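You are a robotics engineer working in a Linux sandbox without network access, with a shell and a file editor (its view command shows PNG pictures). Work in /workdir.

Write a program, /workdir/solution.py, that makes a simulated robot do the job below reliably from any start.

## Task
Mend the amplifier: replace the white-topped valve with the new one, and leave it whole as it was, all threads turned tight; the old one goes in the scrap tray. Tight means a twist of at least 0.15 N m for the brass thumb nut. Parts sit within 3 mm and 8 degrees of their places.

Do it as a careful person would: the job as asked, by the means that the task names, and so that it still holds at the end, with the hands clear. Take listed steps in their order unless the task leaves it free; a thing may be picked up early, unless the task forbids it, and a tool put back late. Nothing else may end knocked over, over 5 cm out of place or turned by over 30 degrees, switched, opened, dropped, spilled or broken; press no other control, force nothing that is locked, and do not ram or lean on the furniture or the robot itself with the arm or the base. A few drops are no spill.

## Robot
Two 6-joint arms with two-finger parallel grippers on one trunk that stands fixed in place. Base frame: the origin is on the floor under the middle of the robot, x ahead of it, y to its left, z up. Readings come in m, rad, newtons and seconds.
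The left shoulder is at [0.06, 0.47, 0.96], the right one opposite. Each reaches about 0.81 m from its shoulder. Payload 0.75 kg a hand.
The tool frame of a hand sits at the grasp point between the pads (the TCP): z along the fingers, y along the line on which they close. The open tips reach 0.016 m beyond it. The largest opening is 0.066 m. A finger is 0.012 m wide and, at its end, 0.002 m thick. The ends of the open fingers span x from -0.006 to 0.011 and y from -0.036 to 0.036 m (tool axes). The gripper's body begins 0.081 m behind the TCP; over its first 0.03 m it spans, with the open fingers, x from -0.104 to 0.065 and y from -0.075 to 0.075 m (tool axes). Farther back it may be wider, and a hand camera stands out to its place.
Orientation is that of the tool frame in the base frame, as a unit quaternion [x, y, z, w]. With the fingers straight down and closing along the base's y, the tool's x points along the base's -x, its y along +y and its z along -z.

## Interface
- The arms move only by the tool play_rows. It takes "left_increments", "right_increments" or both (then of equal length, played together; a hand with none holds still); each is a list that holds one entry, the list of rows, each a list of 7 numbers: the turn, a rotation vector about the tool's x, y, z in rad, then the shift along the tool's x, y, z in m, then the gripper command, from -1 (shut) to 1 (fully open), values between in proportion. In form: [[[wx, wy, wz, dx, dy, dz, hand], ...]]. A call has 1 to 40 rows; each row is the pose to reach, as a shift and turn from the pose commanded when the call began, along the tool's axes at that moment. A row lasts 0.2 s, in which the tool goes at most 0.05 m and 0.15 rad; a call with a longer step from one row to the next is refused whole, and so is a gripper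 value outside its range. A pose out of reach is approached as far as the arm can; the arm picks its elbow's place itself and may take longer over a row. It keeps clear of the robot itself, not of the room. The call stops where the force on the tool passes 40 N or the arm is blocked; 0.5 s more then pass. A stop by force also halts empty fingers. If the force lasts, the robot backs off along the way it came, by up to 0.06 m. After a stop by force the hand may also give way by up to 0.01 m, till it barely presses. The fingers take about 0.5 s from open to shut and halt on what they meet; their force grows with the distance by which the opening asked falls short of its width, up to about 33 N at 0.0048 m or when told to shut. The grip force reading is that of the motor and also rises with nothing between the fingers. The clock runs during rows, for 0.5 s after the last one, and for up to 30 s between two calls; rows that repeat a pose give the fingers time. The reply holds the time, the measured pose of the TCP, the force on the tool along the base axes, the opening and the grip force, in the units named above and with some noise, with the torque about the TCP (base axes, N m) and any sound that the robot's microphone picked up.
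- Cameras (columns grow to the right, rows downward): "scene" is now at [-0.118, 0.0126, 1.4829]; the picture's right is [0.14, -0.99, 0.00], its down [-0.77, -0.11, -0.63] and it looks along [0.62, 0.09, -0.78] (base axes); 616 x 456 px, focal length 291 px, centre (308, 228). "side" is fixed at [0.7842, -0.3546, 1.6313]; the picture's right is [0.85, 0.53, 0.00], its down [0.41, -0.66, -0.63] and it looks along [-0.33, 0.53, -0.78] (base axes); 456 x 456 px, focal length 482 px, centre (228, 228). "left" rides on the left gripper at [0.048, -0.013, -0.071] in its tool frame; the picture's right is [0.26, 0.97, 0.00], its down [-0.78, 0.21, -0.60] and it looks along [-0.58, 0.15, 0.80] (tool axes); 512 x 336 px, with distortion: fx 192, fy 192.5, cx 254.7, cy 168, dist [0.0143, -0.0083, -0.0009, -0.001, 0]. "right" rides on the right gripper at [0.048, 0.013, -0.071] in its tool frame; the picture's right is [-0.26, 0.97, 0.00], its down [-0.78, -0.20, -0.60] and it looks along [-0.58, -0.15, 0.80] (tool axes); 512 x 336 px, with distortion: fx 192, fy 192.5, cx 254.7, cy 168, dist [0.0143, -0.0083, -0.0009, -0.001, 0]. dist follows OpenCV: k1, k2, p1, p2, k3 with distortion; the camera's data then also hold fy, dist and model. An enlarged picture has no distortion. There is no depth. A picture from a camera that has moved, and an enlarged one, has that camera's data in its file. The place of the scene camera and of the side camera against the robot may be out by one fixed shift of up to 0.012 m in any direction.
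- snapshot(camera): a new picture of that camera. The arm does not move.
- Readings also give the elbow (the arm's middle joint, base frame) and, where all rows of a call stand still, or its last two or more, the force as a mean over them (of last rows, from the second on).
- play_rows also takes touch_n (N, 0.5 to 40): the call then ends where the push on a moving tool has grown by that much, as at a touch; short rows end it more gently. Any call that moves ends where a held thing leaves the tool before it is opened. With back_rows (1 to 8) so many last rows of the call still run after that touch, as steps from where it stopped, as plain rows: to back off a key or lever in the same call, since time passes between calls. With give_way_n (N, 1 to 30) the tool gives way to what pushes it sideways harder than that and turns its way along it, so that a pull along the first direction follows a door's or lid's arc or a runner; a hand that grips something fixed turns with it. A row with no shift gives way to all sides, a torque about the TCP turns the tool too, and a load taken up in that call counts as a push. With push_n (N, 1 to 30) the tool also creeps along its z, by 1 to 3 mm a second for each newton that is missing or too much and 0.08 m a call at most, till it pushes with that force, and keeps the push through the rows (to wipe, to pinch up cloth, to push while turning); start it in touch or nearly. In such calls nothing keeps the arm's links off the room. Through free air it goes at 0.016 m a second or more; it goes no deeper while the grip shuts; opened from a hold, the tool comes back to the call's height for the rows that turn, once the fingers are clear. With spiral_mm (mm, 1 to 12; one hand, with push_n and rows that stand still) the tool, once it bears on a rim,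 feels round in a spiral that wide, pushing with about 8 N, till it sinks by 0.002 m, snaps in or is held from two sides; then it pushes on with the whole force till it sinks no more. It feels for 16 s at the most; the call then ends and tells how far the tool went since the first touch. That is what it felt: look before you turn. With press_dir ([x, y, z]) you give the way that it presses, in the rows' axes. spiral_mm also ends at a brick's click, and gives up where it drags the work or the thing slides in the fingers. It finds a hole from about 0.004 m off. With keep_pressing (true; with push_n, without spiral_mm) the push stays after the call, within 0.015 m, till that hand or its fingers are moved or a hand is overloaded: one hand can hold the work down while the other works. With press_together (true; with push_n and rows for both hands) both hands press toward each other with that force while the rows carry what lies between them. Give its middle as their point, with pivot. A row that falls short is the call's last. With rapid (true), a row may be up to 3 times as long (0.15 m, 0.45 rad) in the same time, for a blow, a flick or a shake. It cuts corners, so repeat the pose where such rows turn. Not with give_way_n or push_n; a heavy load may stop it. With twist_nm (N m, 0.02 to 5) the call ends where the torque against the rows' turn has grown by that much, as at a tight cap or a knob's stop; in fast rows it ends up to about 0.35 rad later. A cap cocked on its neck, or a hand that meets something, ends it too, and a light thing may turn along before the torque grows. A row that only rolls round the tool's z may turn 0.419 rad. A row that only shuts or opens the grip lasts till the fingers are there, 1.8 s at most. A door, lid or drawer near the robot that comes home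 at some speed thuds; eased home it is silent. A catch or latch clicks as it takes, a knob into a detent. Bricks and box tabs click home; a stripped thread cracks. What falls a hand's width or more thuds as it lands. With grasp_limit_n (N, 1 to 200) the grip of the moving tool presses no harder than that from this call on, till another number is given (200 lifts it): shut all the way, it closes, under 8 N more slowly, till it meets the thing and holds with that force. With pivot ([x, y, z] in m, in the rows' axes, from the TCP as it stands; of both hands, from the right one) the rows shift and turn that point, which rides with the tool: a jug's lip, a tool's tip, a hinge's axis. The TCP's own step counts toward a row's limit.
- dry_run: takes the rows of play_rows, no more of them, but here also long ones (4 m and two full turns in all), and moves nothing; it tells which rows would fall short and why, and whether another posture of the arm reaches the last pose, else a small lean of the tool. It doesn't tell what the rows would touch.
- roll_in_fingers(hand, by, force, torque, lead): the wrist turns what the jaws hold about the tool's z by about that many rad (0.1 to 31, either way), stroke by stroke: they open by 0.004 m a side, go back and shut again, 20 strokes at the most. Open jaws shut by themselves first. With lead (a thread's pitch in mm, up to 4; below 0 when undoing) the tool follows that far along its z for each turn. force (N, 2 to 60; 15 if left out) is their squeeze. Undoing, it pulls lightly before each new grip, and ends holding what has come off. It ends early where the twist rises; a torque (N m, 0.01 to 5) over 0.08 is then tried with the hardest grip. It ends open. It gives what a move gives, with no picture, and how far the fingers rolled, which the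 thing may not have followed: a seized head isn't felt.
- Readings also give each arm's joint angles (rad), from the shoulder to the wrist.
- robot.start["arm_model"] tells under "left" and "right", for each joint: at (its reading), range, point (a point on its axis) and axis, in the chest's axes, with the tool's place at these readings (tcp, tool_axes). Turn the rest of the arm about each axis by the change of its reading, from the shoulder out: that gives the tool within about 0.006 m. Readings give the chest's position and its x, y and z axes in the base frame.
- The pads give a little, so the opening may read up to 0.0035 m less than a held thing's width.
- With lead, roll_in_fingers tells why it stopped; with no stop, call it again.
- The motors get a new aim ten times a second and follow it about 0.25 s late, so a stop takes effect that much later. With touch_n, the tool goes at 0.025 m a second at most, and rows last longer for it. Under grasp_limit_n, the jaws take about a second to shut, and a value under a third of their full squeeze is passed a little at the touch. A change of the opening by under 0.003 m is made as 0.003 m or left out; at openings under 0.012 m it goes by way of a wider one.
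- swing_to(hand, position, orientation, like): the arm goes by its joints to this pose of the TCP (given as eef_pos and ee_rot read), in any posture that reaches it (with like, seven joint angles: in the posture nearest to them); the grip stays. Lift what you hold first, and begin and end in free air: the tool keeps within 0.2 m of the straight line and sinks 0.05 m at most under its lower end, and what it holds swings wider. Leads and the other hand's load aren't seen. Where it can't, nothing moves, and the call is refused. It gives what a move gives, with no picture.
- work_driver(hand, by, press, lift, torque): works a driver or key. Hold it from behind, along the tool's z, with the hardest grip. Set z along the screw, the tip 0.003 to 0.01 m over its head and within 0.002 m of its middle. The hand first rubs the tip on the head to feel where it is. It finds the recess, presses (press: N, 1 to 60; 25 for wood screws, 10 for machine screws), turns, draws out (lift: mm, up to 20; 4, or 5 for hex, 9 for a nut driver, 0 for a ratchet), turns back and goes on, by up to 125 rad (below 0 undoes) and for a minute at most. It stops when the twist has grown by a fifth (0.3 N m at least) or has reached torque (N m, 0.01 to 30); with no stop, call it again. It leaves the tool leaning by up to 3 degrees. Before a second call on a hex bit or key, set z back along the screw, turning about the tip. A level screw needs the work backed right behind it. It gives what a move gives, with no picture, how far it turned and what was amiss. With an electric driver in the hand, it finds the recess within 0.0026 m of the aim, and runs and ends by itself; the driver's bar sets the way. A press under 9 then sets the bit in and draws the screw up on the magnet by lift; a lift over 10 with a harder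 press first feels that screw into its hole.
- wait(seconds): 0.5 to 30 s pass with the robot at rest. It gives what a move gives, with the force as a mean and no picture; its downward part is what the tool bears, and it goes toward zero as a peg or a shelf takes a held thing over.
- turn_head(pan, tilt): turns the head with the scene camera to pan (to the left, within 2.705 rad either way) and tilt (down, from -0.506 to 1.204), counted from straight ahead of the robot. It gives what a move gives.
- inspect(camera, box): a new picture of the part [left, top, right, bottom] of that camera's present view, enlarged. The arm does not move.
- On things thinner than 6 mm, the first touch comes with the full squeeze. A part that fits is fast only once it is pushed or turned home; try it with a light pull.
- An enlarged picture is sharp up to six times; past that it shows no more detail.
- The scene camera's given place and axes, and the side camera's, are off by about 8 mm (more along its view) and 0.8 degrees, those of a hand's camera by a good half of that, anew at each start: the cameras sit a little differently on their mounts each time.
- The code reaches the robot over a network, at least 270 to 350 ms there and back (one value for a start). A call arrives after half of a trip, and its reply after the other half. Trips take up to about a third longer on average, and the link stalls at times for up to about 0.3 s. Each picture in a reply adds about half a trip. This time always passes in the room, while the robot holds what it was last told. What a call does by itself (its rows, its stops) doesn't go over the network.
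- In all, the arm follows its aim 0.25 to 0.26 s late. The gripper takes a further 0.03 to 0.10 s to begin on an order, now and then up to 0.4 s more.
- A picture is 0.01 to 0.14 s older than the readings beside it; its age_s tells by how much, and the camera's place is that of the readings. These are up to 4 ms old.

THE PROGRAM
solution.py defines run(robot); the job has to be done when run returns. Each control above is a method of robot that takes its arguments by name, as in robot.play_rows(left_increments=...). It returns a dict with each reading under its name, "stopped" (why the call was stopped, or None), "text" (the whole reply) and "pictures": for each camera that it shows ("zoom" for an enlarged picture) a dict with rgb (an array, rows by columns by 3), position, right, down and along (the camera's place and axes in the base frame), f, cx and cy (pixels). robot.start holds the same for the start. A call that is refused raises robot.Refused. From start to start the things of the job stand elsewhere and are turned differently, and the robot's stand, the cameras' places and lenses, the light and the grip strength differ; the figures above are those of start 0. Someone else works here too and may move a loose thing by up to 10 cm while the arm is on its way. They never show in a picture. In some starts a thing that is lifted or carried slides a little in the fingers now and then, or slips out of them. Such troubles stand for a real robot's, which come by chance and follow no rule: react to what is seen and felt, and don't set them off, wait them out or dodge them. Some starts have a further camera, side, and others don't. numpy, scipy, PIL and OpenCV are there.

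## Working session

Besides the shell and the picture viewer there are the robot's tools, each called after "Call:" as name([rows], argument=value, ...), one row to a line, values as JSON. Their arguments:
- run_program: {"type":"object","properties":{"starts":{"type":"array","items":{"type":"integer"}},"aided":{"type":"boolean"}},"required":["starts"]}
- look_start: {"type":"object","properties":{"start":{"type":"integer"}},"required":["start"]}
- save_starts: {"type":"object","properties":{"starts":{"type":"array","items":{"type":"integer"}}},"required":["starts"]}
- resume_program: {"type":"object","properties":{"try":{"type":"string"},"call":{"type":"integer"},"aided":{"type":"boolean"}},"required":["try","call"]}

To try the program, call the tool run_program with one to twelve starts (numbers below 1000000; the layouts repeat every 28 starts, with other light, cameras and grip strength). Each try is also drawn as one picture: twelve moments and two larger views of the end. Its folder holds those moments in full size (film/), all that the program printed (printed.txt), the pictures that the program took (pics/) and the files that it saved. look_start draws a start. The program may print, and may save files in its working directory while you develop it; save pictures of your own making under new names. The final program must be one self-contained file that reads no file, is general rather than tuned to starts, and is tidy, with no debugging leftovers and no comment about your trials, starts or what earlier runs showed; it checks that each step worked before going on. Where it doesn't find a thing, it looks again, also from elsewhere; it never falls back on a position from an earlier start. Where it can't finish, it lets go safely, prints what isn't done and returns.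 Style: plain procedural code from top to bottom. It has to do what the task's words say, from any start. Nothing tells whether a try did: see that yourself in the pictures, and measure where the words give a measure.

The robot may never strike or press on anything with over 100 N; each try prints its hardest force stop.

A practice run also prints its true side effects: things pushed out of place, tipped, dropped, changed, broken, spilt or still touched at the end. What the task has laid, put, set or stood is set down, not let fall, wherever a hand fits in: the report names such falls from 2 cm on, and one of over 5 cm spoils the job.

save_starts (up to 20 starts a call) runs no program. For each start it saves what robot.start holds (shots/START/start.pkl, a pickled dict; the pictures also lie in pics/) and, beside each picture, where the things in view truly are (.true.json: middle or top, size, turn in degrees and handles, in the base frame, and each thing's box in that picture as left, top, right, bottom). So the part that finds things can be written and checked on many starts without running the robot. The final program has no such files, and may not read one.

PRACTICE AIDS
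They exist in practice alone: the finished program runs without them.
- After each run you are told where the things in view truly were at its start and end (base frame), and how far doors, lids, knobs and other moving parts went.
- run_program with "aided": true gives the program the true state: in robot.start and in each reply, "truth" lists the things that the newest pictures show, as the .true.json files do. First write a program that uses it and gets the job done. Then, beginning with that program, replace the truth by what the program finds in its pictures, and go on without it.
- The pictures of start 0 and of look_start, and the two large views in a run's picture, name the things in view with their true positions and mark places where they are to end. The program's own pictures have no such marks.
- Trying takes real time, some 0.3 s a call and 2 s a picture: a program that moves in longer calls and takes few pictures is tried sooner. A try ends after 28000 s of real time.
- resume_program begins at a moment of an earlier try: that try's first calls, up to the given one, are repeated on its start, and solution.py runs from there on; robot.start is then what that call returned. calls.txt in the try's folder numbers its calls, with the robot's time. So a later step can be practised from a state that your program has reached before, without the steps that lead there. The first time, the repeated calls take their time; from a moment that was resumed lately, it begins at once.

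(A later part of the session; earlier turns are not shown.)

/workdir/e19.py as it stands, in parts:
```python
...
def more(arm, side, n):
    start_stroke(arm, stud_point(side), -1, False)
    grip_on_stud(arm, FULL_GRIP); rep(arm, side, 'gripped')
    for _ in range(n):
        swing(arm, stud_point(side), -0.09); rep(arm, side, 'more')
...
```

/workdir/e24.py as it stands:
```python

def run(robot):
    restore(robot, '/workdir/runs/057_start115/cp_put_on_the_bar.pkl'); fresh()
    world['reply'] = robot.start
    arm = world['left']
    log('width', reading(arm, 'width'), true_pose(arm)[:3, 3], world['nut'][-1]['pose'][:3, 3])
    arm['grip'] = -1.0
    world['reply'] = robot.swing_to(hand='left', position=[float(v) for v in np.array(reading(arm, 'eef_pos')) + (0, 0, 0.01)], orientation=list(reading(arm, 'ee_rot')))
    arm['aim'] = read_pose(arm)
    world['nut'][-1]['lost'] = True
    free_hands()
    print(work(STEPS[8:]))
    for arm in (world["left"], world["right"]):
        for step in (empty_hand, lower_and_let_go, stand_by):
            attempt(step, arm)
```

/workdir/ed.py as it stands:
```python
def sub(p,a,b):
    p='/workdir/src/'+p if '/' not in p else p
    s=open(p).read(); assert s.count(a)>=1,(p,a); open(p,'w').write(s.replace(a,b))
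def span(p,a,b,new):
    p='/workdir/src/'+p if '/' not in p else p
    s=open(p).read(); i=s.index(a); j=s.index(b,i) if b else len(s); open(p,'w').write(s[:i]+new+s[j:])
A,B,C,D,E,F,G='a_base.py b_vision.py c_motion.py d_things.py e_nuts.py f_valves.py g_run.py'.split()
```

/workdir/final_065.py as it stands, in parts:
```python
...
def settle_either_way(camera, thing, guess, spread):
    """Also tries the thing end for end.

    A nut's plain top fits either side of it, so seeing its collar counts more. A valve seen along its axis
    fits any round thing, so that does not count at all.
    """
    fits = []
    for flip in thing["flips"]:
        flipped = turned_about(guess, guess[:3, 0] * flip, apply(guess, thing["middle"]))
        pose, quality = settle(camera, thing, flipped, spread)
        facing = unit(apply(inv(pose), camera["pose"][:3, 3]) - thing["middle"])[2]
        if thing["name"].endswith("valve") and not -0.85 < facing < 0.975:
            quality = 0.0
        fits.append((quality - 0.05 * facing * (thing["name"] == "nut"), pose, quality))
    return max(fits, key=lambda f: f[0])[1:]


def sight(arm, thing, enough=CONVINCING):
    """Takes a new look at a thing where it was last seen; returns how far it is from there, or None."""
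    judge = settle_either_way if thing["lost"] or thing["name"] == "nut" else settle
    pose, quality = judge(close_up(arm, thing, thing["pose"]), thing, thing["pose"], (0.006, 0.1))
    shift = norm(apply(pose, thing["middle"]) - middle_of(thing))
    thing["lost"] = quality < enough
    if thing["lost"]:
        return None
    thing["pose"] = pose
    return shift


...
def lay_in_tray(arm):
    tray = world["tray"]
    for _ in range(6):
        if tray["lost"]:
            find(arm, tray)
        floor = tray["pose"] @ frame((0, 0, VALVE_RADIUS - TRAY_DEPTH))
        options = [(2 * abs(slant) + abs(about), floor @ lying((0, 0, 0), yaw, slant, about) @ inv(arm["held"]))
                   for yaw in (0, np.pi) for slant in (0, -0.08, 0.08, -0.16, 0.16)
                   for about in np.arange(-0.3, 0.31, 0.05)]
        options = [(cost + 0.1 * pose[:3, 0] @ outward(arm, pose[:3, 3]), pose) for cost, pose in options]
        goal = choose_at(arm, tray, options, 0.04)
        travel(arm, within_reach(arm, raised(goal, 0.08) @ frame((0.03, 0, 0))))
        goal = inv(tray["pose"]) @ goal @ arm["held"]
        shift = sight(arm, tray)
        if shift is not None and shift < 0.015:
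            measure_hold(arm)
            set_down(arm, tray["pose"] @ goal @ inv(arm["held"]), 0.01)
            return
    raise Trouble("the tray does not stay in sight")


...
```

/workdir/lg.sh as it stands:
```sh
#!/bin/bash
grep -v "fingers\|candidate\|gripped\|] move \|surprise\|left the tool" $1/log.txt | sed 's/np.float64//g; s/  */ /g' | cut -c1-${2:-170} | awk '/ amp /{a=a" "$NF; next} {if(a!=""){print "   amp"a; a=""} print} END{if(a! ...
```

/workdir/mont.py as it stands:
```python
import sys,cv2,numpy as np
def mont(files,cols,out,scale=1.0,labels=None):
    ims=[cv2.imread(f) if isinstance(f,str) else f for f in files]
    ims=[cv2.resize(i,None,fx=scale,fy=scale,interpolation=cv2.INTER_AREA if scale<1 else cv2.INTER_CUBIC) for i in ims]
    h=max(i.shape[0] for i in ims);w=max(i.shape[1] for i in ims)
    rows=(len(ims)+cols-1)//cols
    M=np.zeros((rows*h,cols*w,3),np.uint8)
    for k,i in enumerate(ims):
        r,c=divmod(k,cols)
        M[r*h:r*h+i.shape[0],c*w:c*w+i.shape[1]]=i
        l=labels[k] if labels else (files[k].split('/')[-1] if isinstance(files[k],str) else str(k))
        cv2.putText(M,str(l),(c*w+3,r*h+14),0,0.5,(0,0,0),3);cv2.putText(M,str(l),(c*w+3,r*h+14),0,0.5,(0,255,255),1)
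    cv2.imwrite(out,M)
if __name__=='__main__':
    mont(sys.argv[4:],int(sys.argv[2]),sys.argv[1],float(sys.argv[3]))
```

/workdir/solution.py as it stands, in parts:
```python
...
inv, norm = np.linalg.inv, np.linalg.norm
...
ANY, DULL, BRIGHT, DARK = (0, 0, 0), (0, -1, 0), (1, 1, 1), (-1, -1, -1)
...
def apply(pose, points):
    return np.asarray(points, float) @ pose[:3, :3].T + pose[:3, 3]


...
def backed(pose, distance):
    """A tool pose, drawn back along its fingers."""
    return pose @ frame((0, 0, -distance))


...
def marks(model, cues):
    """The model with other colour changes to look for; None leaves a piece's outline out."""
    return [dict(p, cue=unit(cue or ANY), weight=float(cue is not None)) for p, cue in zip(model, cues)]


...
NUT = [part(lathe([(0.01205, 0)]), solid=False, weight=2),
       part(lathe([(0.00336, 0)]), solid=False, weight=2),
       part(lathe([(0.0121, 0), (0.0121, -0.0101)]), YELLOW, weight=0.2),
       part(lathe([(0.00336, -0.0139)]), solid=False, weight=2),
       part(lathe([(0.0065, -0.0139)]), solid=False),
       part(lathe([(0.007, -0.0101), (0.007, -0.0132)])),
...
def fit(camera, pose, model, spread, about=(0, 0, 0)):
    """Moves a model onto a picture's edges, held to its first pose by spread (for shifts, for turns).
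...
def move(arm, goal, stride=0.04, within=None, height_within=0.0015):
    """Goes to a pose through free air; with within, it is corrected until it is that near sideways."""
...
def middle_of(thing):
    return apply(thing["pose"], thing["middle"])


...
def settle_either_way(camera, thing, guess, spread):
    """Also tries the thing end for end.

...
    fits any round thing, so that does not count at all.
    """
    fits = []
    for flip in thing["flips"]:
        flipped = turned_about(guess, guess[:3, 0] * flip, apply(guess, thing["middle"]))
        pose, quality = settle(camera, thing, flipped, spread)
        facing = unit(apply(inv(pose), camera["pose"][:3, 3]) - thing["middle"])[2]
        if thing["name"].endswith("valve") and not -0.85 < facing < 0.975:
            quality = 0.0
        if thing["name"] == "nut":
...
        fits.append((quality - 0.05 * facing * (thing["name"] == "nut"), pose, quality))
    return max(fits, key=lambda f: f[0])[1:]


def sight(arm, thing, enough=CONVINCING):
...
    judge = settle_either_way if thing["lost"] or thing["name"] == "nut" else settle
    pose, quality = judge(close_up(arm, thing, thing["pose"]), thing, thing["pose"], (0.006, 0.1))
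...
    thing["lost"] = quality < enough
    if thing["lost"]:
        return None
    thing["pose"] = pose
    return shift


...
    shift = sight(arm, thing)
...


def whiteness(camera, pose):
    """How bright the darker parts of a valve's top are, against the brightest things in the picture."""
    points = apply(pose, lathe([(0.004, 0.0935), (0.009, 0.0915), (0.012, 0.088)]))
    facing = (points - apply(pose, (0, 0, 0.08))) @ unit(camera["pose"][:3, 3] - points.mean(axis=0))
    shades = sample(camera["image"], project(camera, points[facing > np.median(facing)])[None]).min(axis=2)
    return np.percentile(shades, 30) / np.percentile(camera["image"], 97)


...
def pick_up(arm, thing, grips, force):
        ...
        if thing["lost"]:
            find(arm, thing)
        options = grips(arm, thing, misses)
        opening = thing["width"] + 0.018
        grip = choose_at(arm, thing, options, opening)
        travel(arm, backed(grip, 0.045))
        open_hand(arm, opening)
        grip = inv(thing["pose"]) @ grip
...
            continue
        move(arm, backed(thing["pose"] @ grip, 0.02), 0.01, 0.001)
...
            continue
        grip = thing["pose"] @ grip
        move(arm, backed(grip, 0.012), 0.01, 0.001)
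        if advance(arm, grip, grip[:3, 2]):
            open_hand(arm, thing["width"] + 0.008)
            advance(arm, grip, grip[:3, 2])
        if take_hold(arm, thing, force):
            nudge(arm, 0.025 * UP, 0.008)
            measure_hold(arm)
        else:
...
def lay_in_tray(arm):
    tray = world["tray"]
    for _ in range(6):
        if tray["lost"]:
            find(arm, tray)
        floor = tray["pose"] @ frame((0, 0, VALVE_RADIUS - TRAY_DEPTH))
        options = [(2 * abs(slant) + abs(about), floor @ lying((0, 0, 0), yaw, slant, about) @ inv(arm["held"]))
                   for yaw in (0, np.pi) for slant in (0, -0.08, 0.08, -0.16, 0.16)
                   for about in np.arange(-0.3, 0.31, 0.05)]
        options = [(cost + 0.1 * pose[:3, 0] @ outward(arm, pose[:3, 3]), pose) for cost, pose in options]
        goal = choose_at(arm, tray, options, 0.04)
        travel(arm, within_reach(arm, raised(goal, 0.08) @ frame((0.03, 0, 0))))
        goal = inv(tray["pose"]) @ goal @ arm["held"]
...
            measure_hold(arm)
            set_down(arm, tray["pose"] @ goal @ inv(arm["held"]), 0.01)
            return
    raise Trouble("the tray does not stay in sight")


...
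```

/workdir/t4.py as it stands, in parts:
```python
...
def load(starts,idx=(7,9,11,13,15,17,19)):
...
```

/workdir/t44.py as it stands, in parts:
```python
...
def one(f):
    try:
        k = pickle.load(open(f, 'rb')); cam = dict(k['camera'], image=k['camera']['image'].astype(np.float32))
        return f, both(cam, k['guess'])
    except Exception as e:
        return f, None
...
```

```bash
cd /workdir; grep -h "checked nut" runs/0[3-6]*/log.txt | awk '{printf "%.1f\n", $5}' | sort | uniq -c | tr '\n' ';'; cat > ed64.py <<'EOF'
from ed import *
sub(D, '''    A nut's plain top fits either side of it, so seeing its collar counts more. A valve seen along its axis
    fits any round thing, so that does not count at all.
''', '''    A nut's plain top fits either side of it, so its bore and its collar count more. A valve seen along its axis
    fits any round thing, so that does not count at all.
''')
sub(D, '''            quality = 0.0
        fits.append(''', '''            quality = 0.0
        if thing["name"] == "nut":
            quality += 0.15 * fit(camera, pose, marks(NUT, [None, ANY, None, ANY]), (1e-6, 1e-6))[1]
        fits.append(''')
sub(D, '''    """Takes a new look at a thing where it was last seen; returns how far it is from there, or None."""''',
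       '''    """Takes a new look at a thing where it was last seen; returns how far it has shifted or tipped, or None."""''')
sub(D, '''    shift = norm(apply(pose, thing["middle"]) - middle_of(thing))
''', '''    shift = max(norm(apply(pose, thing["middle"]) - middle_of(thing)), 0.025 * norm((pose - thing["pose"])[:3, 2]))
''')
sub(D, '''def whiteness(''', '''def still_there(arm, thing):
    shift = sight(arm, thing)
    return shift is not None and shift < 0.015


def whiteness(''')
sub(D, '''        shift = sight(arm, thing)
        if shift is None or shift > 0.015:
            continue
        move(arm, backed(thing["pose"] @ grip, 0.02), 0.01, 0.001)
        if sight(arm, thing) is None:
            continue
''', '''        if not still_there(arm, thing):
            continue
        move(arm, backed(thing["pose"] @ grip, 0.02), 0.01, 0.001)
        if not still_there(arm, thing):
            continue
''')
sub(F, '''        shift = sight(arm, tray)
        if shift is not None and shift < 0.015:
''', '''        if still_there(arm, tray):
''')
EOF
python3 ed64.py && python3 build.py final && python3 -c "import solution" && awk 'length>120' solution.py; diff final_065.py solution.py; cp solution.py final_068.py; rm -rf src_068; cp -r src src_068; sed -n 20,45p runs/067_start170/printed.txt; cat runs/067_start170/printed.txt
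```

```text
      3 0.2;      4 0.3;      1 0.5;      2 0.6;      3 0.7;      5 0.9;     13 1.0;1032c1032
<     A nut's plain top fits either side of it, so seeing its collar counts more. A valve seen along its axis
---
>     A nut's plain top fits either side of it, so its bore and its collar count more. A valve seen along its axis
1041a1042,1043
>         if thing["name"] == "nut":
>             quality += 0.15 * fit(camera, pose, marks(NUT, [None, ANY, None, ANY]), (1e-6, 1e-6))[1]
1047c1049
<     """Takes a new look at a thing where it was last seen; returns how far it is from there, or None."""
---
>     """Takes a new look at a thing where it was last seen; returns how far it has shifted or tipped, or None."""
1050c1052
<     shift = norm(apply(pose, thing["middle"]) - middle_of(thing))
---
>     shift = max(norm(apply(pose, thing["middle"]) - middle_of(thing)), 0.025 * norm((pose - thing["pose"])[:3, 2]))
1057a1060,1064
> def still_there(arm, thing):
>     shift = sight(arm, thing)
>     return shift is not None and shift < 0.015
> 
> 
1165,1166c1172
<         shift = sight(arm, thing)
<         if shift is None or shift > 0.015:
---
>         if not still_there(arm, thing):
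1169c1175
<         if sight(arm, thing) is None:
---
>         if not still_there(arm, thing):
1747,1748c1753
<         shift = sight(arm, tray)
<         if shift is not None and shift < 0.015:
---
>         if still_there(arm, tray):
take off the right nut: the nut slipped out of the fingers
take off the right nut: the left arm finds no way to get there
fit the new valve: a pose is beyond the right arm's joints
The right nut stands firm against 0.26 N m.
The left nut stands firm against 0.41 N m.
The right nut stands firm against 0.24 N m.
The left nut stands firm against 0.49 N m.
The amplifier is mended.
```

```bash
cd /workdir; python3 - <<'EOF'
import pickle, numpy as np
for f, r in dict(pickle.load(open('t44.pkl', 'rb'))).items():
    if r and max(r[0][0], r[1][0]) < 0.7: print(f[5:], np.round(np.array(r)[:, [0, 2]], 2).tolist())
EOF
python3 build.py dev; grep -c still_there solution.py
```

```text
040_start7/k0541_nut.pkl [[0.68, 1.0], [0.59, 0.29]]
041_start50/k0389_nut.pkl [[0.06, 0.02], [0.08, 0.03]]
045_start31/k0486_nut.pkl [[0.02, 0.02], [0.02, 0.0]]
045_start36/k0217_nut.pkl [[0.3, 0.0], [0.25, 0.0]]
045_start36/k0218_nut.pkl [[0.31, 0.0], [0.24, 0.0]]
045_start36/k0219_nut.pkl [[0.31, 0.0], [0.25, 0.0]]
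045_start36/k0220_nut.pkl [[0.65, 0.0], [0.38, 0.0]]
045_start36/k0221_nut.pkl [[0.64, 0.0], [0.36, 0.0]]
045_start36/k0222_nut.pkl [[0.64, 0.0], [0.33, 0.0]]
045_start36/k0245_nut.pkl [[0.31, 0.0], [0.22, 0.0]]
045_start36/k0246_nut.pkl [[0.33, 0.0], [0.23, 0.0]]
045_start36/k0247_nut.pkl [[0.31, 0.0], [0.26, 0.0]]
045_start36/k0248_nut.pkl [[0.63, 0.0], [0.33, 0.0]]
045_start36/k0249_nut.pkl [[0.61, 0.0], [0.36, 0.0]]
045_start36/k0250_nut.pkl [[0.48, 0.0], [0.34, 0.0]]
045_start36/k0251_nut.pkl [[0.33, 0.48], [0.24, 0.0]]
045_start49/k0481_nut.pkl [[0.03, 0.0], [0.01, 0.03]]
051_start42/k0541_nut.pkl [[0.05, 0.06], [0.05, 0.06]]
051_start52/k0696_nut.pkl [[0.02, 0.02], [0.02, 0.0]]
055_start42/k0512_nut.pkl [[0.05, 0.07], [0.05, 0.05]]
060_start115/k0402_nut.pkl [[0.66, 1.0], [0.49, 0.18]]
4
```

Call:
run_program(starts=[185])

```text
start 185: the program ran to its end; ended at 1414 s after 785 calls; force stops 0; side effects: none; picture: runs/068_start185/film.png
truly, at the start (base frame, m): retainer bar middle [0.43, 0.14, 0.928], turned -90.0 degrees; valve middle [0.43, 0.172, 0.882], turned -90.0 degrees; valve middle [0.559, -0.09, 0.806], turned 129.0 degrees; brass thumb nut middle [0.43, 0.225, 0.939], turned -90.0 degrees; brass thumb nut middle [0.43, 0.055, 0.939], turned -90.0 degrees; white-topped valve middle [0.43, 0.108, 0.882], turned -90.0 degrees; scrap top [0.4, -0.07, 0.796], turned -90.0 degrees; scrap tray middle [0.4, -0.07, 0.807], turned -90.0 degrees; amplifier chassis middle [0.464, 0.14, 0.865], turned -90.0 degrees; service work board middle [0.46, 0.13, 0.793], turned -90.0 degrees
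truly, at the end (base frame, m): retainer bar middle [0.429, 0.141, 0.928], turned -90.0 degrees; valve middle [0.43, 0.172, 0.882], turned -90.0 degrees; valve middle [0.43, 0.108, 0.882], turned -165.0 degrees; brass thumb nut middle [0.43, 0.225, 0.939], turned -168.0 degrees; brass thumb nut middle [0.43, 0.055, 0.939], turned -49.0 degrees; white-topped valve middle [0.406, -0.066, 0.812], turned -2.0 degrees; scrap top [0.4, -0.069, 0.796], turned -90.0 degrees; job sheet middle [0.45, -0.365, 0.781], its own corners [[0.366, -0.332, 0.78], [0.391, -0.434, 0.781], [0.534, -0.398, 0.78], [0.509, -0.296, 0.78]], 100% lying open; amplifier chassis middle [0.464, 0.14, 0.865], turned -90.0 degrees; service work board middle [0.46, 0.13, 0.793], turned -90.0 degrees; scrap tray middle [0.4, -0.069, 0.807], turned -90.0 degrees
truly, parts that move: case carrying handle turns from 0 (shut) to 90 (open) degrees: 0 at the start, 0 to 0 on the way, 0 at the end; guitar blend knob turns from 0 (shut) to 300 (open) degrees: 300 at the start, 300 to 300 on the way, 300 at the end; guitar tone knob turns from 0 (shut) to 300 (open) degrees: 300 at the start, 300 to 300 on the way, 300 at the end
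The right nut stands firm against 0.44 N m.
The left nut stands firm against 0.41 N m.
The right nut stands firm against 0.40 N m.
The left nut stands firm against 0.34 N m.
The amplifier is mended.
```

```bash
cd /workdir; cp final_068.py solution.py; grep "TROUBLE\|CHECKPOINT\|SAID" runs/068_start185/log.txt | cut -c1-220
```

```text
[8 t9] CHECKPOINT calibrate_the_cameras
[16 t25] CHECKPOINT find_the_amplifier
[53 t111] SAID left stopped in row 7 (left hand): the held thing left the tool; the commanded pose is now the measured one :: stopped in row 7 (left hand): the held thing left the tool; the commanded pose is now the meas
[77 t154] CHECKPOINT take_off_the_left_nut
[115 t245] SAID left stopped in row 7 (left hand): the held thing left the tool; the commanded pose is now the measured one :: stopped in row 7 (left hand): the held thing left the tool; the commanded pose is now the mea
[128 t269] SAID left stopped in row 7 (left hand): the held thing left the tool; the commanded pose is now the measured one :: stopped in row 7 (left hand): the held thing left the tool; the commanded pose is now the mea
[136 t287] SAID left stopped in row 7 (left hand): the held thing left the tool; the commanded pose is now the measured one :: stopped in row 7 (left hand): the held thing left the tool; the commanded pose is now the mea
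[145 t307] SAID left stopped in row 7 (left hand): the held thing left the tool; the commanded pose is now the measured one :: stopped in row 7 (left hand): the held thing left the tool; the commanded pose is now the mea
[169 t349] CHECKPOINT take_off_the_right_nut
[195 t383] CHECKPOINT barheld
[209 t407] CHECKPOINT take_off_the_bar
[237 t449] SAID left None :: heard: pop
[239 t451] CHECKPOINT pulled
[261 t497] CHECKPOINT oldright
[280 t527] CHECKPOINT scrap_the_old_valve
[313 t604] CHECKPOINT newright
[345 t669] CHECKPOINT newright
[364 t715] CHECKPOINT newleft
[392 t766] SAID left None :: heard: snap
[398 t777] CHECKPOINT fit_the_new_valve
[446 t844] CHECKPOINT put_on_the_bar
[484 t906] SAID left stopped in row 7 (left hand): the held thing left the tool; the commanded pose is now the measured one :: stopped in row 7 (left hand): the held thing left the tool; the commanded pose is now the mea
[486 t910] CHECKPOINT started-1
[537 t1024] CHECKPOINT rundown-1
[609 t1124] CHECKPOINT put_on_the_right_nut
[648 t1188] SAID left stopped in row 7 (left hand): the held thing left the tool; the commanded pose is now the measured one :: stopped in row 7 (left hand): the held thing left the tool; the commanded pose is now the me
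[649 t1189] CHECKPOINT started1
[679 t1265] CHECKPOINT rundown1
[735 t1342] CHECKPOINT put_on_the_left_nut
[742 t1351] CHECKPOINT rundown-1
[759 t1375] CHECKPOINT go_over_the_right_nut_again
[766 t1385] CHECKPOINT rundown1
[783 t1408] CHECKPOINT go_over_the_left_nut_again
```

```bash
cd /workdir; sed 's#057_start115#068_start185#' e24.py > e27.py; python3 build.py e27.py; grep -c "068_start185" solution.py
```

```text
1
```

Call:
resume_program(try="067_start185", call=494)

```text
start 185: the program ran to its end; ended at 1751 s after 519 calls; force stops 0; side effects: none; picture: runs/069_start185/film.png
truly, at the start (base frame, m): retainer bar middle [0.43, 0.14, 0.928], turned -90.0 degrees; valve middle [0.43, 0.172, 0.882], turned -90.0 degrees; valve middle [0.559, -0.09, 0.806], turned 129.0 degrees; brass thumb nut middle [0.43, 0.225, 0.939], turned -90.0 degrees; brass thumb nut middle [0.43, 0.055, 0.939], turned -90.0 degrees; white-topped valve middle [0.43, 0.108, 0.882], turned -90.0 degrees; scrap top [0.4, -0.07, 0.796], turned -90.0 degrees; scrap tray middle [0.4, -0.07, 0.807], turned -90.0 degrees; amplifier chassis middle [0.464, 0.14, 0.865], turned -90.0 degrees; service work board middle [0.46, 0.13, 0.793], turned -90.0 degrees
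truly, at the end (base frame, m): retainer bar middle [0.43, 0.14, 0.928], turned -90.0 degrees; valve middle [0.429, 0.172, 0.882], turned -90.0 degrees; valve middle [0.429, 0.108, 0.882], turned -163.0 degrees; brass thumb nut middle [0.429, 0.225, 0.939], turned 166.0 degrees; brass thumb nut middle [0.429, 0.055, 0.939], turned -140.0 degrees; white-topped valve middle [0.405, -0.067, 0.812], turned 0.0 degrees; scrap top [0.401, -0.069, 0.796], turned -90.0 degrees; job sheet middle [0.45, -0.365, 0.781], its own corners [[0.366, -0.332, 0.78], [0.391, -0.434, 0.781], [0.534, -0.398, 0.78], [0.509, -0.296, 0.78]], 100% lying open; amplifier chassis middle [0.463, 0.14, 0.865], turned -90.0 degrees; service work board middle [0.46, 0.13, 0.793], turned -90.0 degrees; scrap tray middle [0.401, -0.069, 0.807], turned -90.0 degrees
truly, parts that move: case carrying handle turns from 0 (shut) to 90 (open) degrees: 0 at the start, 0 to 0 on the way, 0 at the end
The right nut stands firm against 0.39 N m.
The left nut stands firm against 0.37 N m.
The right nut stands firm against 0.37 N m.
The left nut stands firm against 0.44 N m.
[]
```

```bash
cd /workdir; cp final_068.py solution.py; ./lg.sh runs/069_start185 150 | grep -v "CHECKPOINT\|^   amp\| dry " | sed 's/([-0-9.]*,[-0-9.]*)//g' | head -90
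```

```text
[446 t886] width 0.066 [0.4109 0.3315 1.0362] [0.4142 0.3365 0.805 ]
[449 t890] STEP put on the right nut
[450 t891] chose 0.0 lean 0.0 yaw -21.0 crowding {}
[453 t893] checked nut 0.95 [0.524 0.339 0.799]
[454 t893] checked nut 0.92 [0.454 0.328 0.796]
[454 t893] chose 0.5 lean 0.0 yaw 9.0 crowding {}
[457 t901] sight nut 1.1 [-0.6 -0.9 -0.7 -0.4 -0.1 -0.1]
[457 t901] chose 3.56 lean 20.0 yaw 0.0 crowding {4: (0.0)}
[462 t909] sight nut 0.93 [-0.5 -0.9 0.9 -0.2 0.2 -2.5]
[467 t917] sight nut 0.79 [-0.2 -0. 0.7 0.2 0.1 0.4]
[479 t934] lags (no touch) -0.1 -0.5 0.0 -0.4 0.5
[480 t936] took nut 0.0241
[482 t938] hold nut 0.69 [ 0.8 -0.1 -0.4 0.3 -0.4 -0.1] at [ 8.1 0.1 19.1] [ 0.344 -0.008 0.939]
[482 t938] lean on nut [-160. 5.]
[482 t938] chose 7.8 lean 20.0 yaw 0.0 crowding {}
[495 t961] lags 2.3 2.3 2.3 2.6 2.7 1.7 3.8 5.7 [-3.1, 0.4, 14.0]
[499 t966] chose 2.68 lean 45.0 yaw 15.0 crowding {}
[504 t974] sight nut 0.87 [-0.2 0.1 -1.1 0.5 1.1 3.7]
[507 t978] sight nut 0.89 [-0.4 -0.1 0.4 -0.1 -0.2 -0.3]
[516 t992] lags (no touch) 1.2 1.7 2.1 1.6 1.7
[517 t994] took nut 0.0235
[519 t996] hold nut 0.76 [ 0.6 -0.4 -0.8 1.4 -0.4 2.4] at [ 9.3 0.1 18.5] [ 0.701 -0.007 0.713]
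[519 t996] lean on nut [-135. 5.]
[520 t996] chose 5.46 lean 45.0 yaw -180.0 crowding {0: (0.2)}
[529 t1018] lags 0.4 1.8 1.7 3.2 5.4 [-9.8, 5.0, 15.7]
[532 t1022] chose -1.71 lean 25.0 yaw 0.0 crowding {5: (1.2)}
[537 t1034] sight nut 0.85 [ -3.3 3.6 -11.3 3.6 -1.1 178.6]
[538 t1034] chose -1.67 lean 45.0 yaw -0.0 crowding {1: (4.9)}
[543 t1046] sight nut 0.74 [ 4.5 -2.6 10.2 -3.9 3.1 -178.9]
[543 t1046] chose -1.61 lean 20.0 yaw -0.0 crowding {}
[548 t1056] sight nut 0.76 [ -2.7 1.6 -5.6 -2.1 -6.7 178.7]
[549 t1056] chose -2.91 lean 45.0 yaw -0.0 crowding {1: (0.2)}
[554 t1067] sight nut 0.72 [ 2.6 -2. 5.8 2.2 8.4 -178.8]
[554 t1067] chose -1.61 lean 20.0 yaw -0.0 crowding {}
[559 t1078] sight nut 0.78 [ 0.9 0.2 2.4 0. 1.6 -0. ]
[562 t1083] sight nut 0.75 [-0. 0. -0.2 0.4 0.1 0.1]
[569 t1094] lags (no touch) -1.9 -1.1 -1.1 -0.6 0.5
[570 t1096] took nut 0.0224
[572 t1098] hold nut 0.73 [ 0.7 0.1 0.4 0.4 -0.7 0. ] at [-2.8 0.1 10.2] [-0.931 0.003 -0.364]
[572 t1098] lean on nut [69. 5.]
[573 t1098] chose 1.79 lean 46.0 yaw 0.0 crowding {}
[584 t1119] lags 0.5 0.9 1.1 1.9 4.0 [-7.9, 3.2, 13.5]
[587 t1124] chose 0.0 lean 5.0 yaw 0.0 crowding {}
[592 t1132] sight nut 1.1 [ -0.6 0.6 -1.8 -0.7 -22.1 -3.1]
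[594 t1135] sight nut 1.03 [-0.9 -0.5 -0.1 -0.2 0.3 -0.4]
[601 t1145] lags (no touch) 0.1 1.0 1.0 1.5 1.3 1.4
[602 t1147] took nut 0.0224
[604 t1149] hold nut 0.93 [-0. -0.3 -0.7 0.6 -0. 1.3] at [1.1 0.2 7.3] [-0.457 0.001 -0.89 ]
[604 t1149] lean on nut [27. 5.]
[605 t1149] chose -0.08 lean 27.0 yaw 0.0 crowding {}
[616 t1164] lags 1.5 2.6 2.4 2.5 3.0 5.3 [-3.9, -2.0, 10.5]
[619 t1169] chose 0.0 lean 5.0 yaw 0.0 crowding {}
[624 t1176] sight nut 1.09 [ 1.2 1.2 -0.8 -0.3 0.4 -0. ]
[627 t1180] sight nut 1.09 [-0.1 -0. 0.4 0.1 0. -0.2]
[634 t1190] lags (no touch) 1.8 2.1 1.0 1.8 1.8
[635 t1192] took nut 0.0224
[637 t1194] hold nut 0.91 [-0.4 1.3 -0.1 -0.2 -0. 0.2] at [3.1 0.2 7.7] [-0.074 -0.004 -0.997]
[637 t1194] lean on nut [4. 5.]
[643 t1203] hold nut 0.8 [0.2 0. 1.9 0. 0.1 1.9] at [3.3 0.2 9.7] [-0.076 -0.006 -0.997]
[651 t1217] lags -4.0 -2.1 0.1 2.2 4.4 6.7 [4.0, -5.1, 3.7]
[651 t1217] on stud [ 0.5 -0.5 6.9]
[656 t1229] comes along? 25.0 0.0
[721 t1363] free /38/3 /38/1 /38/2 /38/-1 /38/1 /38/-4 /38/3 /38/4 /38/-2 /38/11 /35/7 /35/4 /35/6 /35/2 /35/4
[739 t1389] free /35/2 /35/0 /35/2 /35/6 /35/4 /35/0 /35/1 /35/4 /35/7 /35/7 /35/4 /35/4 /35/8 /35/8 /35/7
[758 t1416] free /35/0 /35/1 /35/16 /35/15 /35/27 /35/25 /38/25 /41/25 /38/15 /35/11 /31/3 /24/19 /24/48 /28/53 /31/52
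[769 t1433] firm /38/3 /38/20 /35/14 /31/4 /24/19 /24/49 /31/40 /35/39
[775 t1438] sight nut 1.01 [ 0.2 0.2 -0.5 -0.4 -0.3 0.2]
[775 t1438] STEP put on the left nut
[775 t1438] chose 0.51 lean 7.0 yaw 0.0 crowding {5: (1.9)}
[780 t1448] sight nut 1.09 [ 2.5 1. -0.1 -0. -0.2 0.3]
[782 t1450] sight nut 0.06 [ 1.2 26.4 6.7 179. 4. 1.3]
[783 t1453] chose 0.0 lean 0.0 yaw -16.0 crowding {}
[787 t1457] checked nut 0.95 [0.473 0.352 0.799]
[787 t1457] chose 1.81 lean 0.0 yaw 41.0 crowding {9: (3.3)}
[790 t1464] sight nut 1.1 [-1.2 -0.8 0.6 0.6 0.7 1.6]
[790 t1464] chose 4.62 lean 14.0 yaw 30.0 crowding {9: (9.1)}
[795 t1472] sight nut 1.07 [-0.1 -0.6 0.7 -0.1 -0.1 -0.9]
[798 t1476] sight nut 1.05 [ 0.1 -0.1 -0.2 0. 0. -1.2]
[805 t1486] lags (no touch) 0.1 -0.4 -0.2 0.3 -0.3
[806 t1488] took nut 0.0238
[808 t1490] hold nut 0.9 [ 0.1 -0.6 -0.9 0.7 0.1 0.2] at [2.1 0.3 4.8] [-0.243 0.011 -0.97 ]
[808 t1490] lean on nut [14. 0.]
[814 t1498] hold nut 0.91 [-0. 0. 0. -0. -0.1 -0.1] at [2.1 0.3 4.8] [-0.241 0.011 -0.971]
[822 t1510] lags 1.1 -0.5 -0.8 0.5 2.7 5.0 [-5.8, 4.2, 11.3]
[822 t1510] on stud [0. 0.5 5.4]
[826 t1521] comes along? 22.0 0.0
[881 t1630] free /38/1 /38/1 /38/2 /38/5 /38/8 /38/2 /38/13 /38/6 /38/8 /38/12 /35/12 /35/11 /35/11 /35/12 /35/7
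[899 t1656] free /38/1 /38/10 /38/7 /38/7 /38/1 /38/4 /38/5 /38/7 /38/15 /38/25 /38/28 /38/24 /35/16 /31/7 /24/14
[908 t1670] firm /28/2 /28/43 /31/42 /35/38 /38/37
[915 t1677] sight nut 1.02 [ 0.4 0.1 -0.6 0. -0.3 0.6]
```

```bash
cd /workdir; ls runs/069_start185/f05[3-6]*.jpg | tr '\n' ' '; python3 mont.py m.png 4 0.45 $(ls runs/069_start185/f05[3-6]*.jpg | head -12); cat > t46.py <<'EOF'
from t44 import *
for k in (537, 543, 548, 554, 559, 562):
    print(k, np.round(one(f'runs/069_start185/k0{k}_nut.pkl')[1], 2).tolist())
EOF
python3 t46.py
```

```text
runs/069_start185/f0537_017.jpg runs/069_start185/f0537_018.jpg runs/069_start185/f0543_019.jpg runs/069_start185/f0543_020.jpg runs/069_start185/f0548_021.jpg runs/069_start185/f0548_022.jpg runs/069_start185/f0554_023.jpg runs/069_start185/f0554_024.jpg runs/069_start185/f0559_025.jpg runs/069_start185/f0559_026.jpg runs/069_start185/f0562_027.jpg runs/069_start185/f0562_028.jpg 537 [[0.6, 0.08, 0.45, -0.01], [0.7, -0.06, 1.0, 0.06]]
543 [[0.62, 0.92, 0.32, 0.01], [0.6, -0.91, 0.93, 0.01]]
548 [[0.71, 0.01, 0.19, -0.01], [0.61, -0.05, 1.0, -0.01]]
554 [[0.62, 0.9, 0.29, 0.01], [0.59, -0.89, 0.89, 0.01]]
559 [[0.71, -0.0, 0.44, -0.01], [0.62, -0.05, 1.0, -0.02]]
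562 [[0.73, -0.04, 0.19, -0.02], [0.56, 0.02, 0.07, -0.01]]
```

View /workdir/m.png

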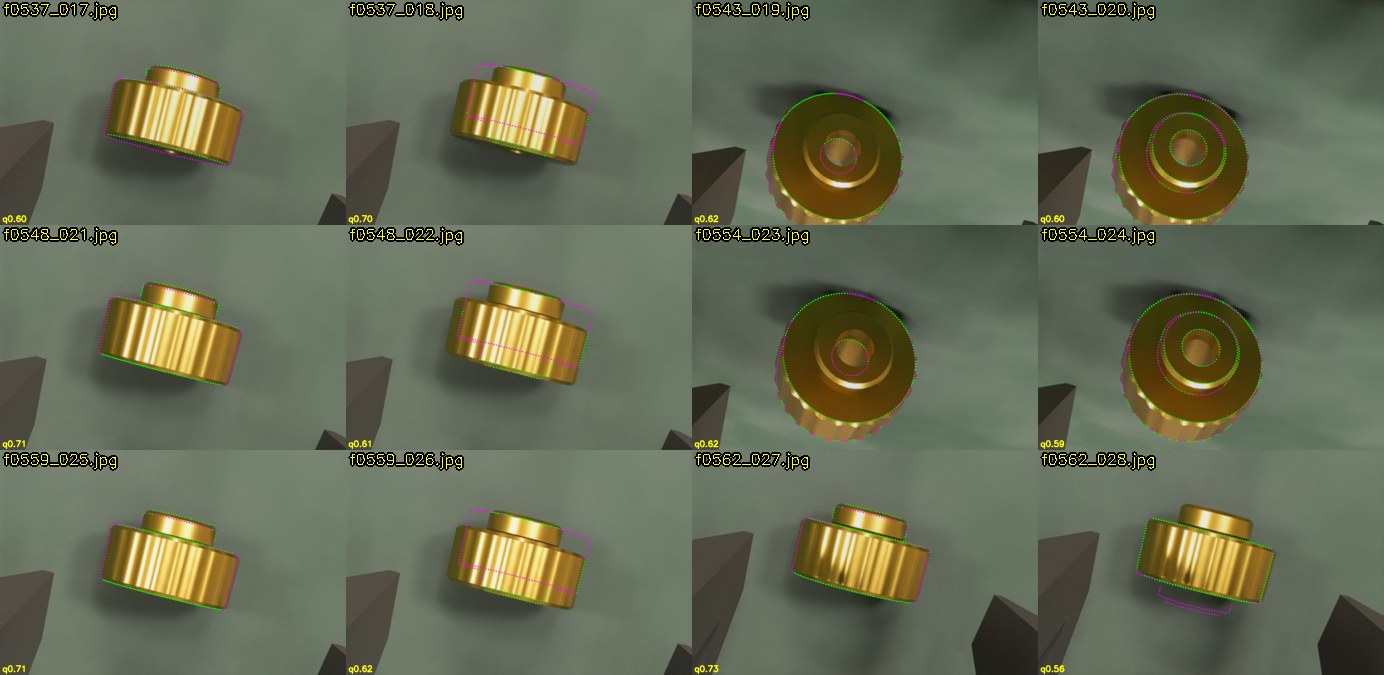

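```bash
cd /workdir; cat > ed65.py <<'EOF'
from ed import *
sub(D, 'quality += 0.15 * fit(camera, pose, marks(NUT', 'quality += 0.2 * abs(facing) * fit(camera, pose, marks(NUT')
EOF
python3 ed65.py && python3 build.py final && python3 -c "import solution" && awk 'length>120' solution.py; diff final_068.py solution.py; cp solution.py final_070.py; rm -rf src_070; cp -r src src_070
python3 - <<'EOF'
import pickle, numpy as np
res = [(f, np.array(r)) for f, r in dict(pickle.load(open('t44.pkl', 'rb'))).items() if r and max(r[0][0], r[1][0]) > 0.6]
score = lambda r: (r[:, 0] - 0.05 * r[:, 1] + 0.2 * abs(r[:, 1]) * r[:, 2]) @ (1, -1)
m = np.array([score(r) for f, r in res]); print(len(m), 'flipped', (m < 0).sum(), [(f, round(score(r), 2)) for f, r in res if score(r) < 0.15])
for k, r in {548: [[0.71, 0.01, 0.19], [0.61, -0.05, 1.0]], 559: [[0.71, 0, 0.44], [0.62, -0.05, 1.0]], 543: [[0.6, -0.91, 0.93], [0.62, 0.92, 0.32]]}.items(): print(k, round(score(np.array(r)), 2))
EOF
grep -n "DEV\|log(\|keep(\|checkpoint\|open(\|pickle" solution.py; python3 -c "print([(s, s % 28) for s in (200, 205, 210, 215, 220, 225, 230, 235, 240, 245)])"
```

```text
1043c1043
<             quality += 0.15 * fit(camera, pose, marks(NUT, [None, ANY, None, ANY]), (1e-6, 1e-6))[1]
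---
>             quality += 0.2 * abs(facing) * fit(camera, pose, marks(NUT, [None, ANY, None, ANY]), (1e-6, 1e-6))[1]
630 flipped 2 [('562', np.float64(0.13)), ('576', np.float64(0.11)), ('runs/040_start7/k0526_nut.pkl', np.float64(-0.14)), ('runs/040_start7/k0569_nut.pkl', np.float64(0.13)), ('runs/060_start115/k0372_nut.pkl', np.float64(-0.24))]
548 0.09
559 0.08
543 0.18
[(200, 4), (205, 9), (210, 14), (215, 19), (220, 24), (225, 1), (230, 6), (235, 11), (240, 16), (245, 21)]
```

Call:
run_program(starts=[200,205,210,215,220])

```text
start 200: the program ran to its end; ended at 1765 s after 984 calls; force stops 0; side effects: none; picture: runs/070_start200/film.png
truly, at the start (base frame, m): retainer bar middle [0.33, 0.04, 0.928], turned -90.0 degrees; valve middle [0.33, 0.072, 0.882], turned -90.0 degrees; valve middle [0.494, -0.208, 0.802], turned 54.0 degrees; brass thumb nut middle [0.33, 0.125, 0.939], turned -90.0 degrees; brass thumb nut middle [0.33, -0.045, 0.939], turned -90.0 degrees; white-topped valve middle [0.33, 0.008, 0.882], turned -90.0 degrees; scrap top [0.336, -0.217, 0.796], turned -83.0 degrees; amplifier chassis middle [0.364, 0.04, 0.865], turned -90.0 degrees; scrap tray middle [0.336, -0.217, 0.807], turned -83.0 degrees; service work board middle [0.36, 0.03, 0.793], turned -90.0 degrees; cavity cover middle [0.653, 0.09, 0.932], turned -90.0 degrees; yellow guitar plug middle [0.559, -0.225, 0.787], turned -122.0 degrees
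truly, at the end (base frame, m): retainer bar middle [0.329, 0.041, 0.928], turned -90.0 degrees; valve middle [0.329, 0.074, 0.882], turned -90.0 degrees; valve middle [0.329, 0.01, 0.882], turned -126.0 degrees; brass thumb nut middle [0.329, 0.126, 0.939], turned 172.0 degrees; brass thumb nut middle [0.328, -0.043, 0.939], turned 123.0 degrees; white-topped valve middle [0.334, -0.213, 0.812], turned 8.0 degrees; scrap top [0.336, -0.216, 0.796], turned -82.0 degrees; scrap tray middle [0.336, -0.216, 0.807], turned -82.0 degrees; amplifier leaflet middle [0.323, 0.563, 0.913], turned -90.0 degrees; job sheet middle [0.35, -0.465, 0.781], its own corners [[0.266, -0.432, 0.78], [0.291, -0.534, 0.781], [0.434, -0.498, 0.78], [0.409, -0.396, 0.78]], 100% lying open; lithium cell middle [0.55, -0.33, 0.819], turned -10.0 degrees; lithium cell middle [0.55, -0.39, 0.819], turned 30.0 degrees; amplifier chassis middle [0.363, 0.041, 0.865], turned -90.0 degrees; truss rod wrench middle [0.551, 0.379, 0.8], turned -8.0 degrees; dusting cloth middle [0.599, 0.392, 0.842], its own corners [[0.557, 0.388, 0.81], [0.603, 0.342, 0.838], [0.66, 0.41, 0.845], [0.602, 0.372, 0.843]], 66% lying open; mixing cup middle [0.52, -0.5, 0.808], turned -90.0 degrees
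truly, parts that move: guitar blend knob turns from 0 (shut) to 300 (open) degrees: 300 at the start, 300 to 300 on the way, 300 at the end; guitar tone knob turns from 0 (shut) to 300 (open) degrees: 300 at the start, 300 to 300 on the way, 300 at the end; case carrying handle turns from 0 (shut) to 90 (open) degrees: 0 at the start, 0 to 0 on the way, 0 at the end
The right nut stands firm against 0.34 N m.
The left nut stands firm against 0.45 N m.
The right nut stands firm against 0.33 N m.
The left nut stands firm against 0.51 N m.
The amplifier is mended.

start 205: the program ran to its end; ended at 1715 s after 950 calls; force stops 0; side effects: none; picture: runs/070_start205/film.png
truly, at the start (base frame, m): retainer bar middle [0.43, 0.09, 0.928], turned -90.0 degrees; valve middle [0.43, 0.122, 0.882], turned -90.0 degrees; valve middle [0.605, -0.098, 0.795], turned 37.0 degrees; brass thumb nut middle [0.43, 0.175, 0.939], turned -90.0 degrees; brass thumb nut middle [0.43, 0.005, 0.939], turned -90.0 degrees; white-topped valve middle [0.43, 0.058, 0.882], turned -90.0 degrees; scrap top [0.461, -0.183, 0.796], turned -42.0 degrees; amplifier chassis middle [0.464, 0.09, 0.865], turned -90.0 degrees; scrap tray middle [0.461, -0.183, 0.807], turned -42.0 degrees; service work board middle [0.46, 0.08, 0.793], turned -90.0 degrees
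truly, at the end (base frame, m): retainer bar middle [0.428, 0.09, 0.928], turned -90.0 degrees; valve middle [0.429, 0.122, 0.882], turned -90.0 degrees; valve middle [0.429, 0.058, 0.882], turned -48.0 degrees; brass thumb nut middle [0.429, 0.175, 0.939], turned -174.0 degrees; brass thumb nut middle [0.429, 0.005, 0.939], turned -150.0 degrees; white-topped valve middle [0.466, -0.179, 0.812], turned -131.0 degrees; scrap top [0.461, -0.183, 0.796], turned -42.0 degrees; scrap tray middle [0.461, -0.183, 0.807], turned -42.0 degrees; job sheet middle [0.45, -0.415, 0.781], its own corners [[0.365, -0.382, 0.78], [0.391, -0.484, 0.781], [0.534, -0.448, 0.78], [0.509, -0.346, 0.78]], 100% lying open; amplifier chassis middle [0.463, 0.09, 0.865], turned -90.0 degrees; amplifier leaflet middle [0.485, 0.58, 0.913], turned -90.0 degrees; service work board middle [0.46, 0.08, 0.793], turned -90.0 degrees
truly, parts that move: case carrying handle turns from 0 (shut) to 90 (open) degrees: 0 at the start, 0 to 0 on the way, 0 at the end; guitar blend knob turns from 0 (shut) to 300 (open) degrees: 300 at the start, 300 to 300 on the way, 300 at the end; guitar tone knob turns from 0 (shut) to 300 (open) degrees: 300 at the start, 300 to 300 on the way, 300 at the end; test button slides from 0 (shut) to 2 (open) mm: -0 at the start, -0 to -0 on the way, -0 at the end
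The right nut stands firm against 0.30 N m.
The left nut stands firm against 0.46 N m.
The right nut stands firm against 0.25 N m.
The left nut stands firm against 0.50 N m.
The amplifier is mended.

start 210: the program ran to its end; ended at 1675 s after 912 calls; force stops 0; side effects: none; picture: runs/070_start210/film.png
truly, at the start (base frame, m): retainer bar middle [0.43, 0.09, 0.928], turned -90.0 degrees; valve middle [0.43, 0.122, 0.882], turned -90.0 degrees; valve middle [0.503, -0.16, 0.807], turned 165.0 degrees; brass thumb nut middle [0.43, 0.175, 0.939], turned -90.0 degrees; brass thumb nut middle [0.43, 0.005, 0.939], turned -90.0 degrees; white-topped valve middle [0.43, 0.058, 0.882], turned -90.0 degrees; scrap top [0.4, -0.12, 0.796], turned -90.0 degrees; scrap tray middle [0.4, -0.12, 0.807], turned -90.0 degrees; amplifier chassis middle [0.464, 0.09, 0.865], turned -90.0 degrees; service work board middle [0.46, 0.08, 0.793], turned -90.0 degrees
truly, at the end (base frame, m): retainer bar middle [0.43, 0.091, 0.928], turned -90.0 degrees; valve middle [0.429, 0.122, 0.882], turned -90.0 degrees; valve middle [0.429, 0.058, 0.882], turned -144.0 degrees; brass thumb nut middle [0.429, 0.175, 0.939], turned -175.0 degrees; brass thumb nut middle [0.429, 0.005, 0.939], turned -93.0 degrees; white-topped valve middle [0.396, -0.118, 0.812], turned 0.0 degrees; scrap top [0.4, -0.12, 0.796], turned -90.0 degrees; job sheet middle [0.45, -0.415, 0.781], its own corners [[0.365, -0.382, 0.78], [0.391, -0.484, 0.781], [0.534, -0.448, 0.78], [0.509, -0.346, 0.78]], 100% lying open; scrap tray middle [0.4, -0.12, 0.807], turned -90.0 degrees; amplifier chassis middle [0.463, 0.09, 0.865], turned -90.0 degrees; amplifier leaflet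 middle [0.437, 0.609, 0.913], turned -90.0 degrees; service work board middle [0.46, 0.08, 0.793], turned -90.0 degrees
truly, parts that move: case carrying handle turns from 0 (shut) to 90 (open) degrees: 0 at the start, 0 to 0 on the way, 0 at the end; guitar blend knob turns from 0 (shut) to 300 (open) degrees: 300 at the start, 300 to 300 on the way, 300 at the end; guitar tone knob turns from 0 (shut) to 300 (open) degrees: 300 at the start, 300 to 300 on the way, 300 at the end; test button slides from 0 (shut) to 2 (open) mm: -0 at the start, -0 to -0 on the way, -0 at the end
The right nut stands firm against 0.21 N m.
The left nut stands firm against 0.44 N m.
The right nut stands firm against 0.27 N m.
The left nut stands firm against 0.53 N m.
The amplifier is mended.

start 215: the program ran to its end; ended at 1374 s after 776 calls; force stops 0; side effects: none; picture: runs/070_start215/film.png
truly, at the start (base frame, m): retainer bar middle [0.48, 0.19, 0.928], turned -90.0 degrees; valve middle [0.48, 0.222, 0.882], turned -90.0 degrees; valve middle [0.542, -0.083, 0.806], turned 30.0 degrees; brass thumb nut middle [0.48, 0.275, 0.939], turned -90.0 degrees; brass thumb nut middle [0.48, 0.105, 0.939], turned -90.0 degrees; white-topped valve middle [0.48, 0.158, 0.882], turned -90.0 degrees; scrap top [0.45, -0.02, 0.796], turned -90.0 degrees; scrap tray middle [0.45, -0.02, 0.807], turned -90.0 degrees; amplifier chassis middle [0.514, 0.19, 0.865], turned -90.0 degrees; service work board middle [0.51, 0.18, 0.793], turned -90.0 degrees
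truly, at the end (base frame, m): retainer bar middle [0.481, 0.19, 0.928], turned -90.0 degrees; valve middle [0.48, 0.222, 0.882], turned -90.0 degrees; valve middle [0.48, 0.158, 0.882], turned -139.0 degrees; brass thumb nut middle [0.48, 0.275, 0.939], turned -160.0 degrees; brass thumb nut middle [0.48, 0.105, 0.939], turned -84.0 degrees; white-topped valve middle [0.453, -0.016, 0.812], turned -2.0 degrees; scrap top [0.45, -0.02, 0.796], turned -90.0 degrees; amplifier chassis middle [0.514, 0.19, 0.865], turned -90.0 degrees; job sheet middle [0.5, -0.315, 0.781], its own corners [[0.415, -0.282, 0.78], [0.441, -0.384, 0.781], [0.584, -0.348, 0.78], [0.559, -0.246, 0.78]], 100% lying open; service work board middle [0.51, 0.18, 0.793], turned -90.0 degrees
truly, parts that move: case carrying handle turns from 0 (shut) to 90 (open) degrees: 0 at the start, 0 to 0 on the way, 0 at the end; guitar blend knob turns from 0 (shut) to 300 (open) degrees: 300 at the start, 300 to 300 on the way, 300 at the end; guitar tone knob turns from 0 (shut) to 300 (open) degrees: 300 at the start, 300 to 300 on the way, 300 at the end
The right nut stands firm against 0.43 N m.
The left nut stands firm against 0.42 N m.
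The right nut stands firm against 0.40 N m.
The left nut stands firm against 0.46 N m.
The amplifier is mended.

start 220: the program ran to its end; ended at 1689 s after 901 calls; force stops 0; side effects: none; picture: runs/070_start220/film.png
truly, at the start (base frame, m): retainer bar middle [0.38, 0.09, 0.928], turned -90.0 degrees; valve middle [0.38, 0.122, 0.882], turned -90.0 degrees; valve middle [0.493, -0.18, 0.807], turned 169.0 degrees; brass thumb nut middle [0.38, 0.175, 0.939], turned -90.0 degrees; brass thumb nut middle [0.38, 0.005, 0.939], turned -90.0 degrees; white-topped valve middle [0.38, 0.058, 0.882], turned -90.0 degrees; scrap top [0.35, -0.12, 0.796], turned -90.0 degrees; amplifier chassis middle [0.414, 0.09, 0.865], turned -90.0 degrees; scrap tray middle [0.35, -0.12, 0.807], turned -90.0 degrees; service work board middle [0.41, 0.08, 0.793], turned -90.0 degrees; cavity cover middle [0.703, 0.14, 0.932], turned -90.0 degrees
truly, at the end (base frame, m): retainer bar middle [0.38, 0.091, 0.928], turned -91.0 degrees; valve middle [0.38, 0.122, 0.882], turned -90.0 degrees; valve middle [0.379, 0.058, 0.882], turned -158.0 degrees; brass thumb nut middle [0.38, 0.175, 0.939], turned -178.0 degrees; brass thumb nut middle [0.379, 0.005, 0.939], turned -95.0 degrees; white-topped valve middle [0.354, -0.115, 0.812], turned -1.0 degrees; scrap top [0.35, -0.12, 0.796], turned -90.0 degrees; job sheet middle [0.4, -0.415, 0.781], its own corners [[0.316, -0.382, 0.78], [0.341, -0.484, 0.781], [0.484, -0.448, 0.78], [0.459, -0.346, 0.78]], 100% lying open; scrap tray middle [0.35, -0.12, 0.807], turned -90.0 degrees; amplifier chassis middle [0.413, 0.09, 0.865], turned -90.0 degrees; amplifier leaflet middle [0.406, 0.584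, 0.913], turned -93.0 degrees; service work board middle [0.41, 0.08, 0.793], turned -90.0 degrees; lithium cell middle [0.6, -0.28, 0.819], turned -10.0 degrees; lithium cell middle [0.6, -0.34, 0.819], turned 30.0 degrees; mixing cup middle [0.57, -0.45, 0.808], turned -90.0 degrees; truss rod wrench middle [0.601, 0.429, 0.8], turned -8.0 degrees
truly, parts that move: guitar blend knob turns from 0 (shut) to 300 (open) degrees: 300 at the start, 300 to 300 on the way, 300 at the end; guitar tone knob turns from 0 (shut) to 300 (open) degrees: 300 at the start, 300 to 300 on the way, 300 at the end
The right nut stands firm against 0.28 N m.
The left nut stands firm against 0.40 N m.
The right nut stands firm against 0.32 N m.
The left nut stands firm against 0.40 N m.
The amplifier is mended.
```

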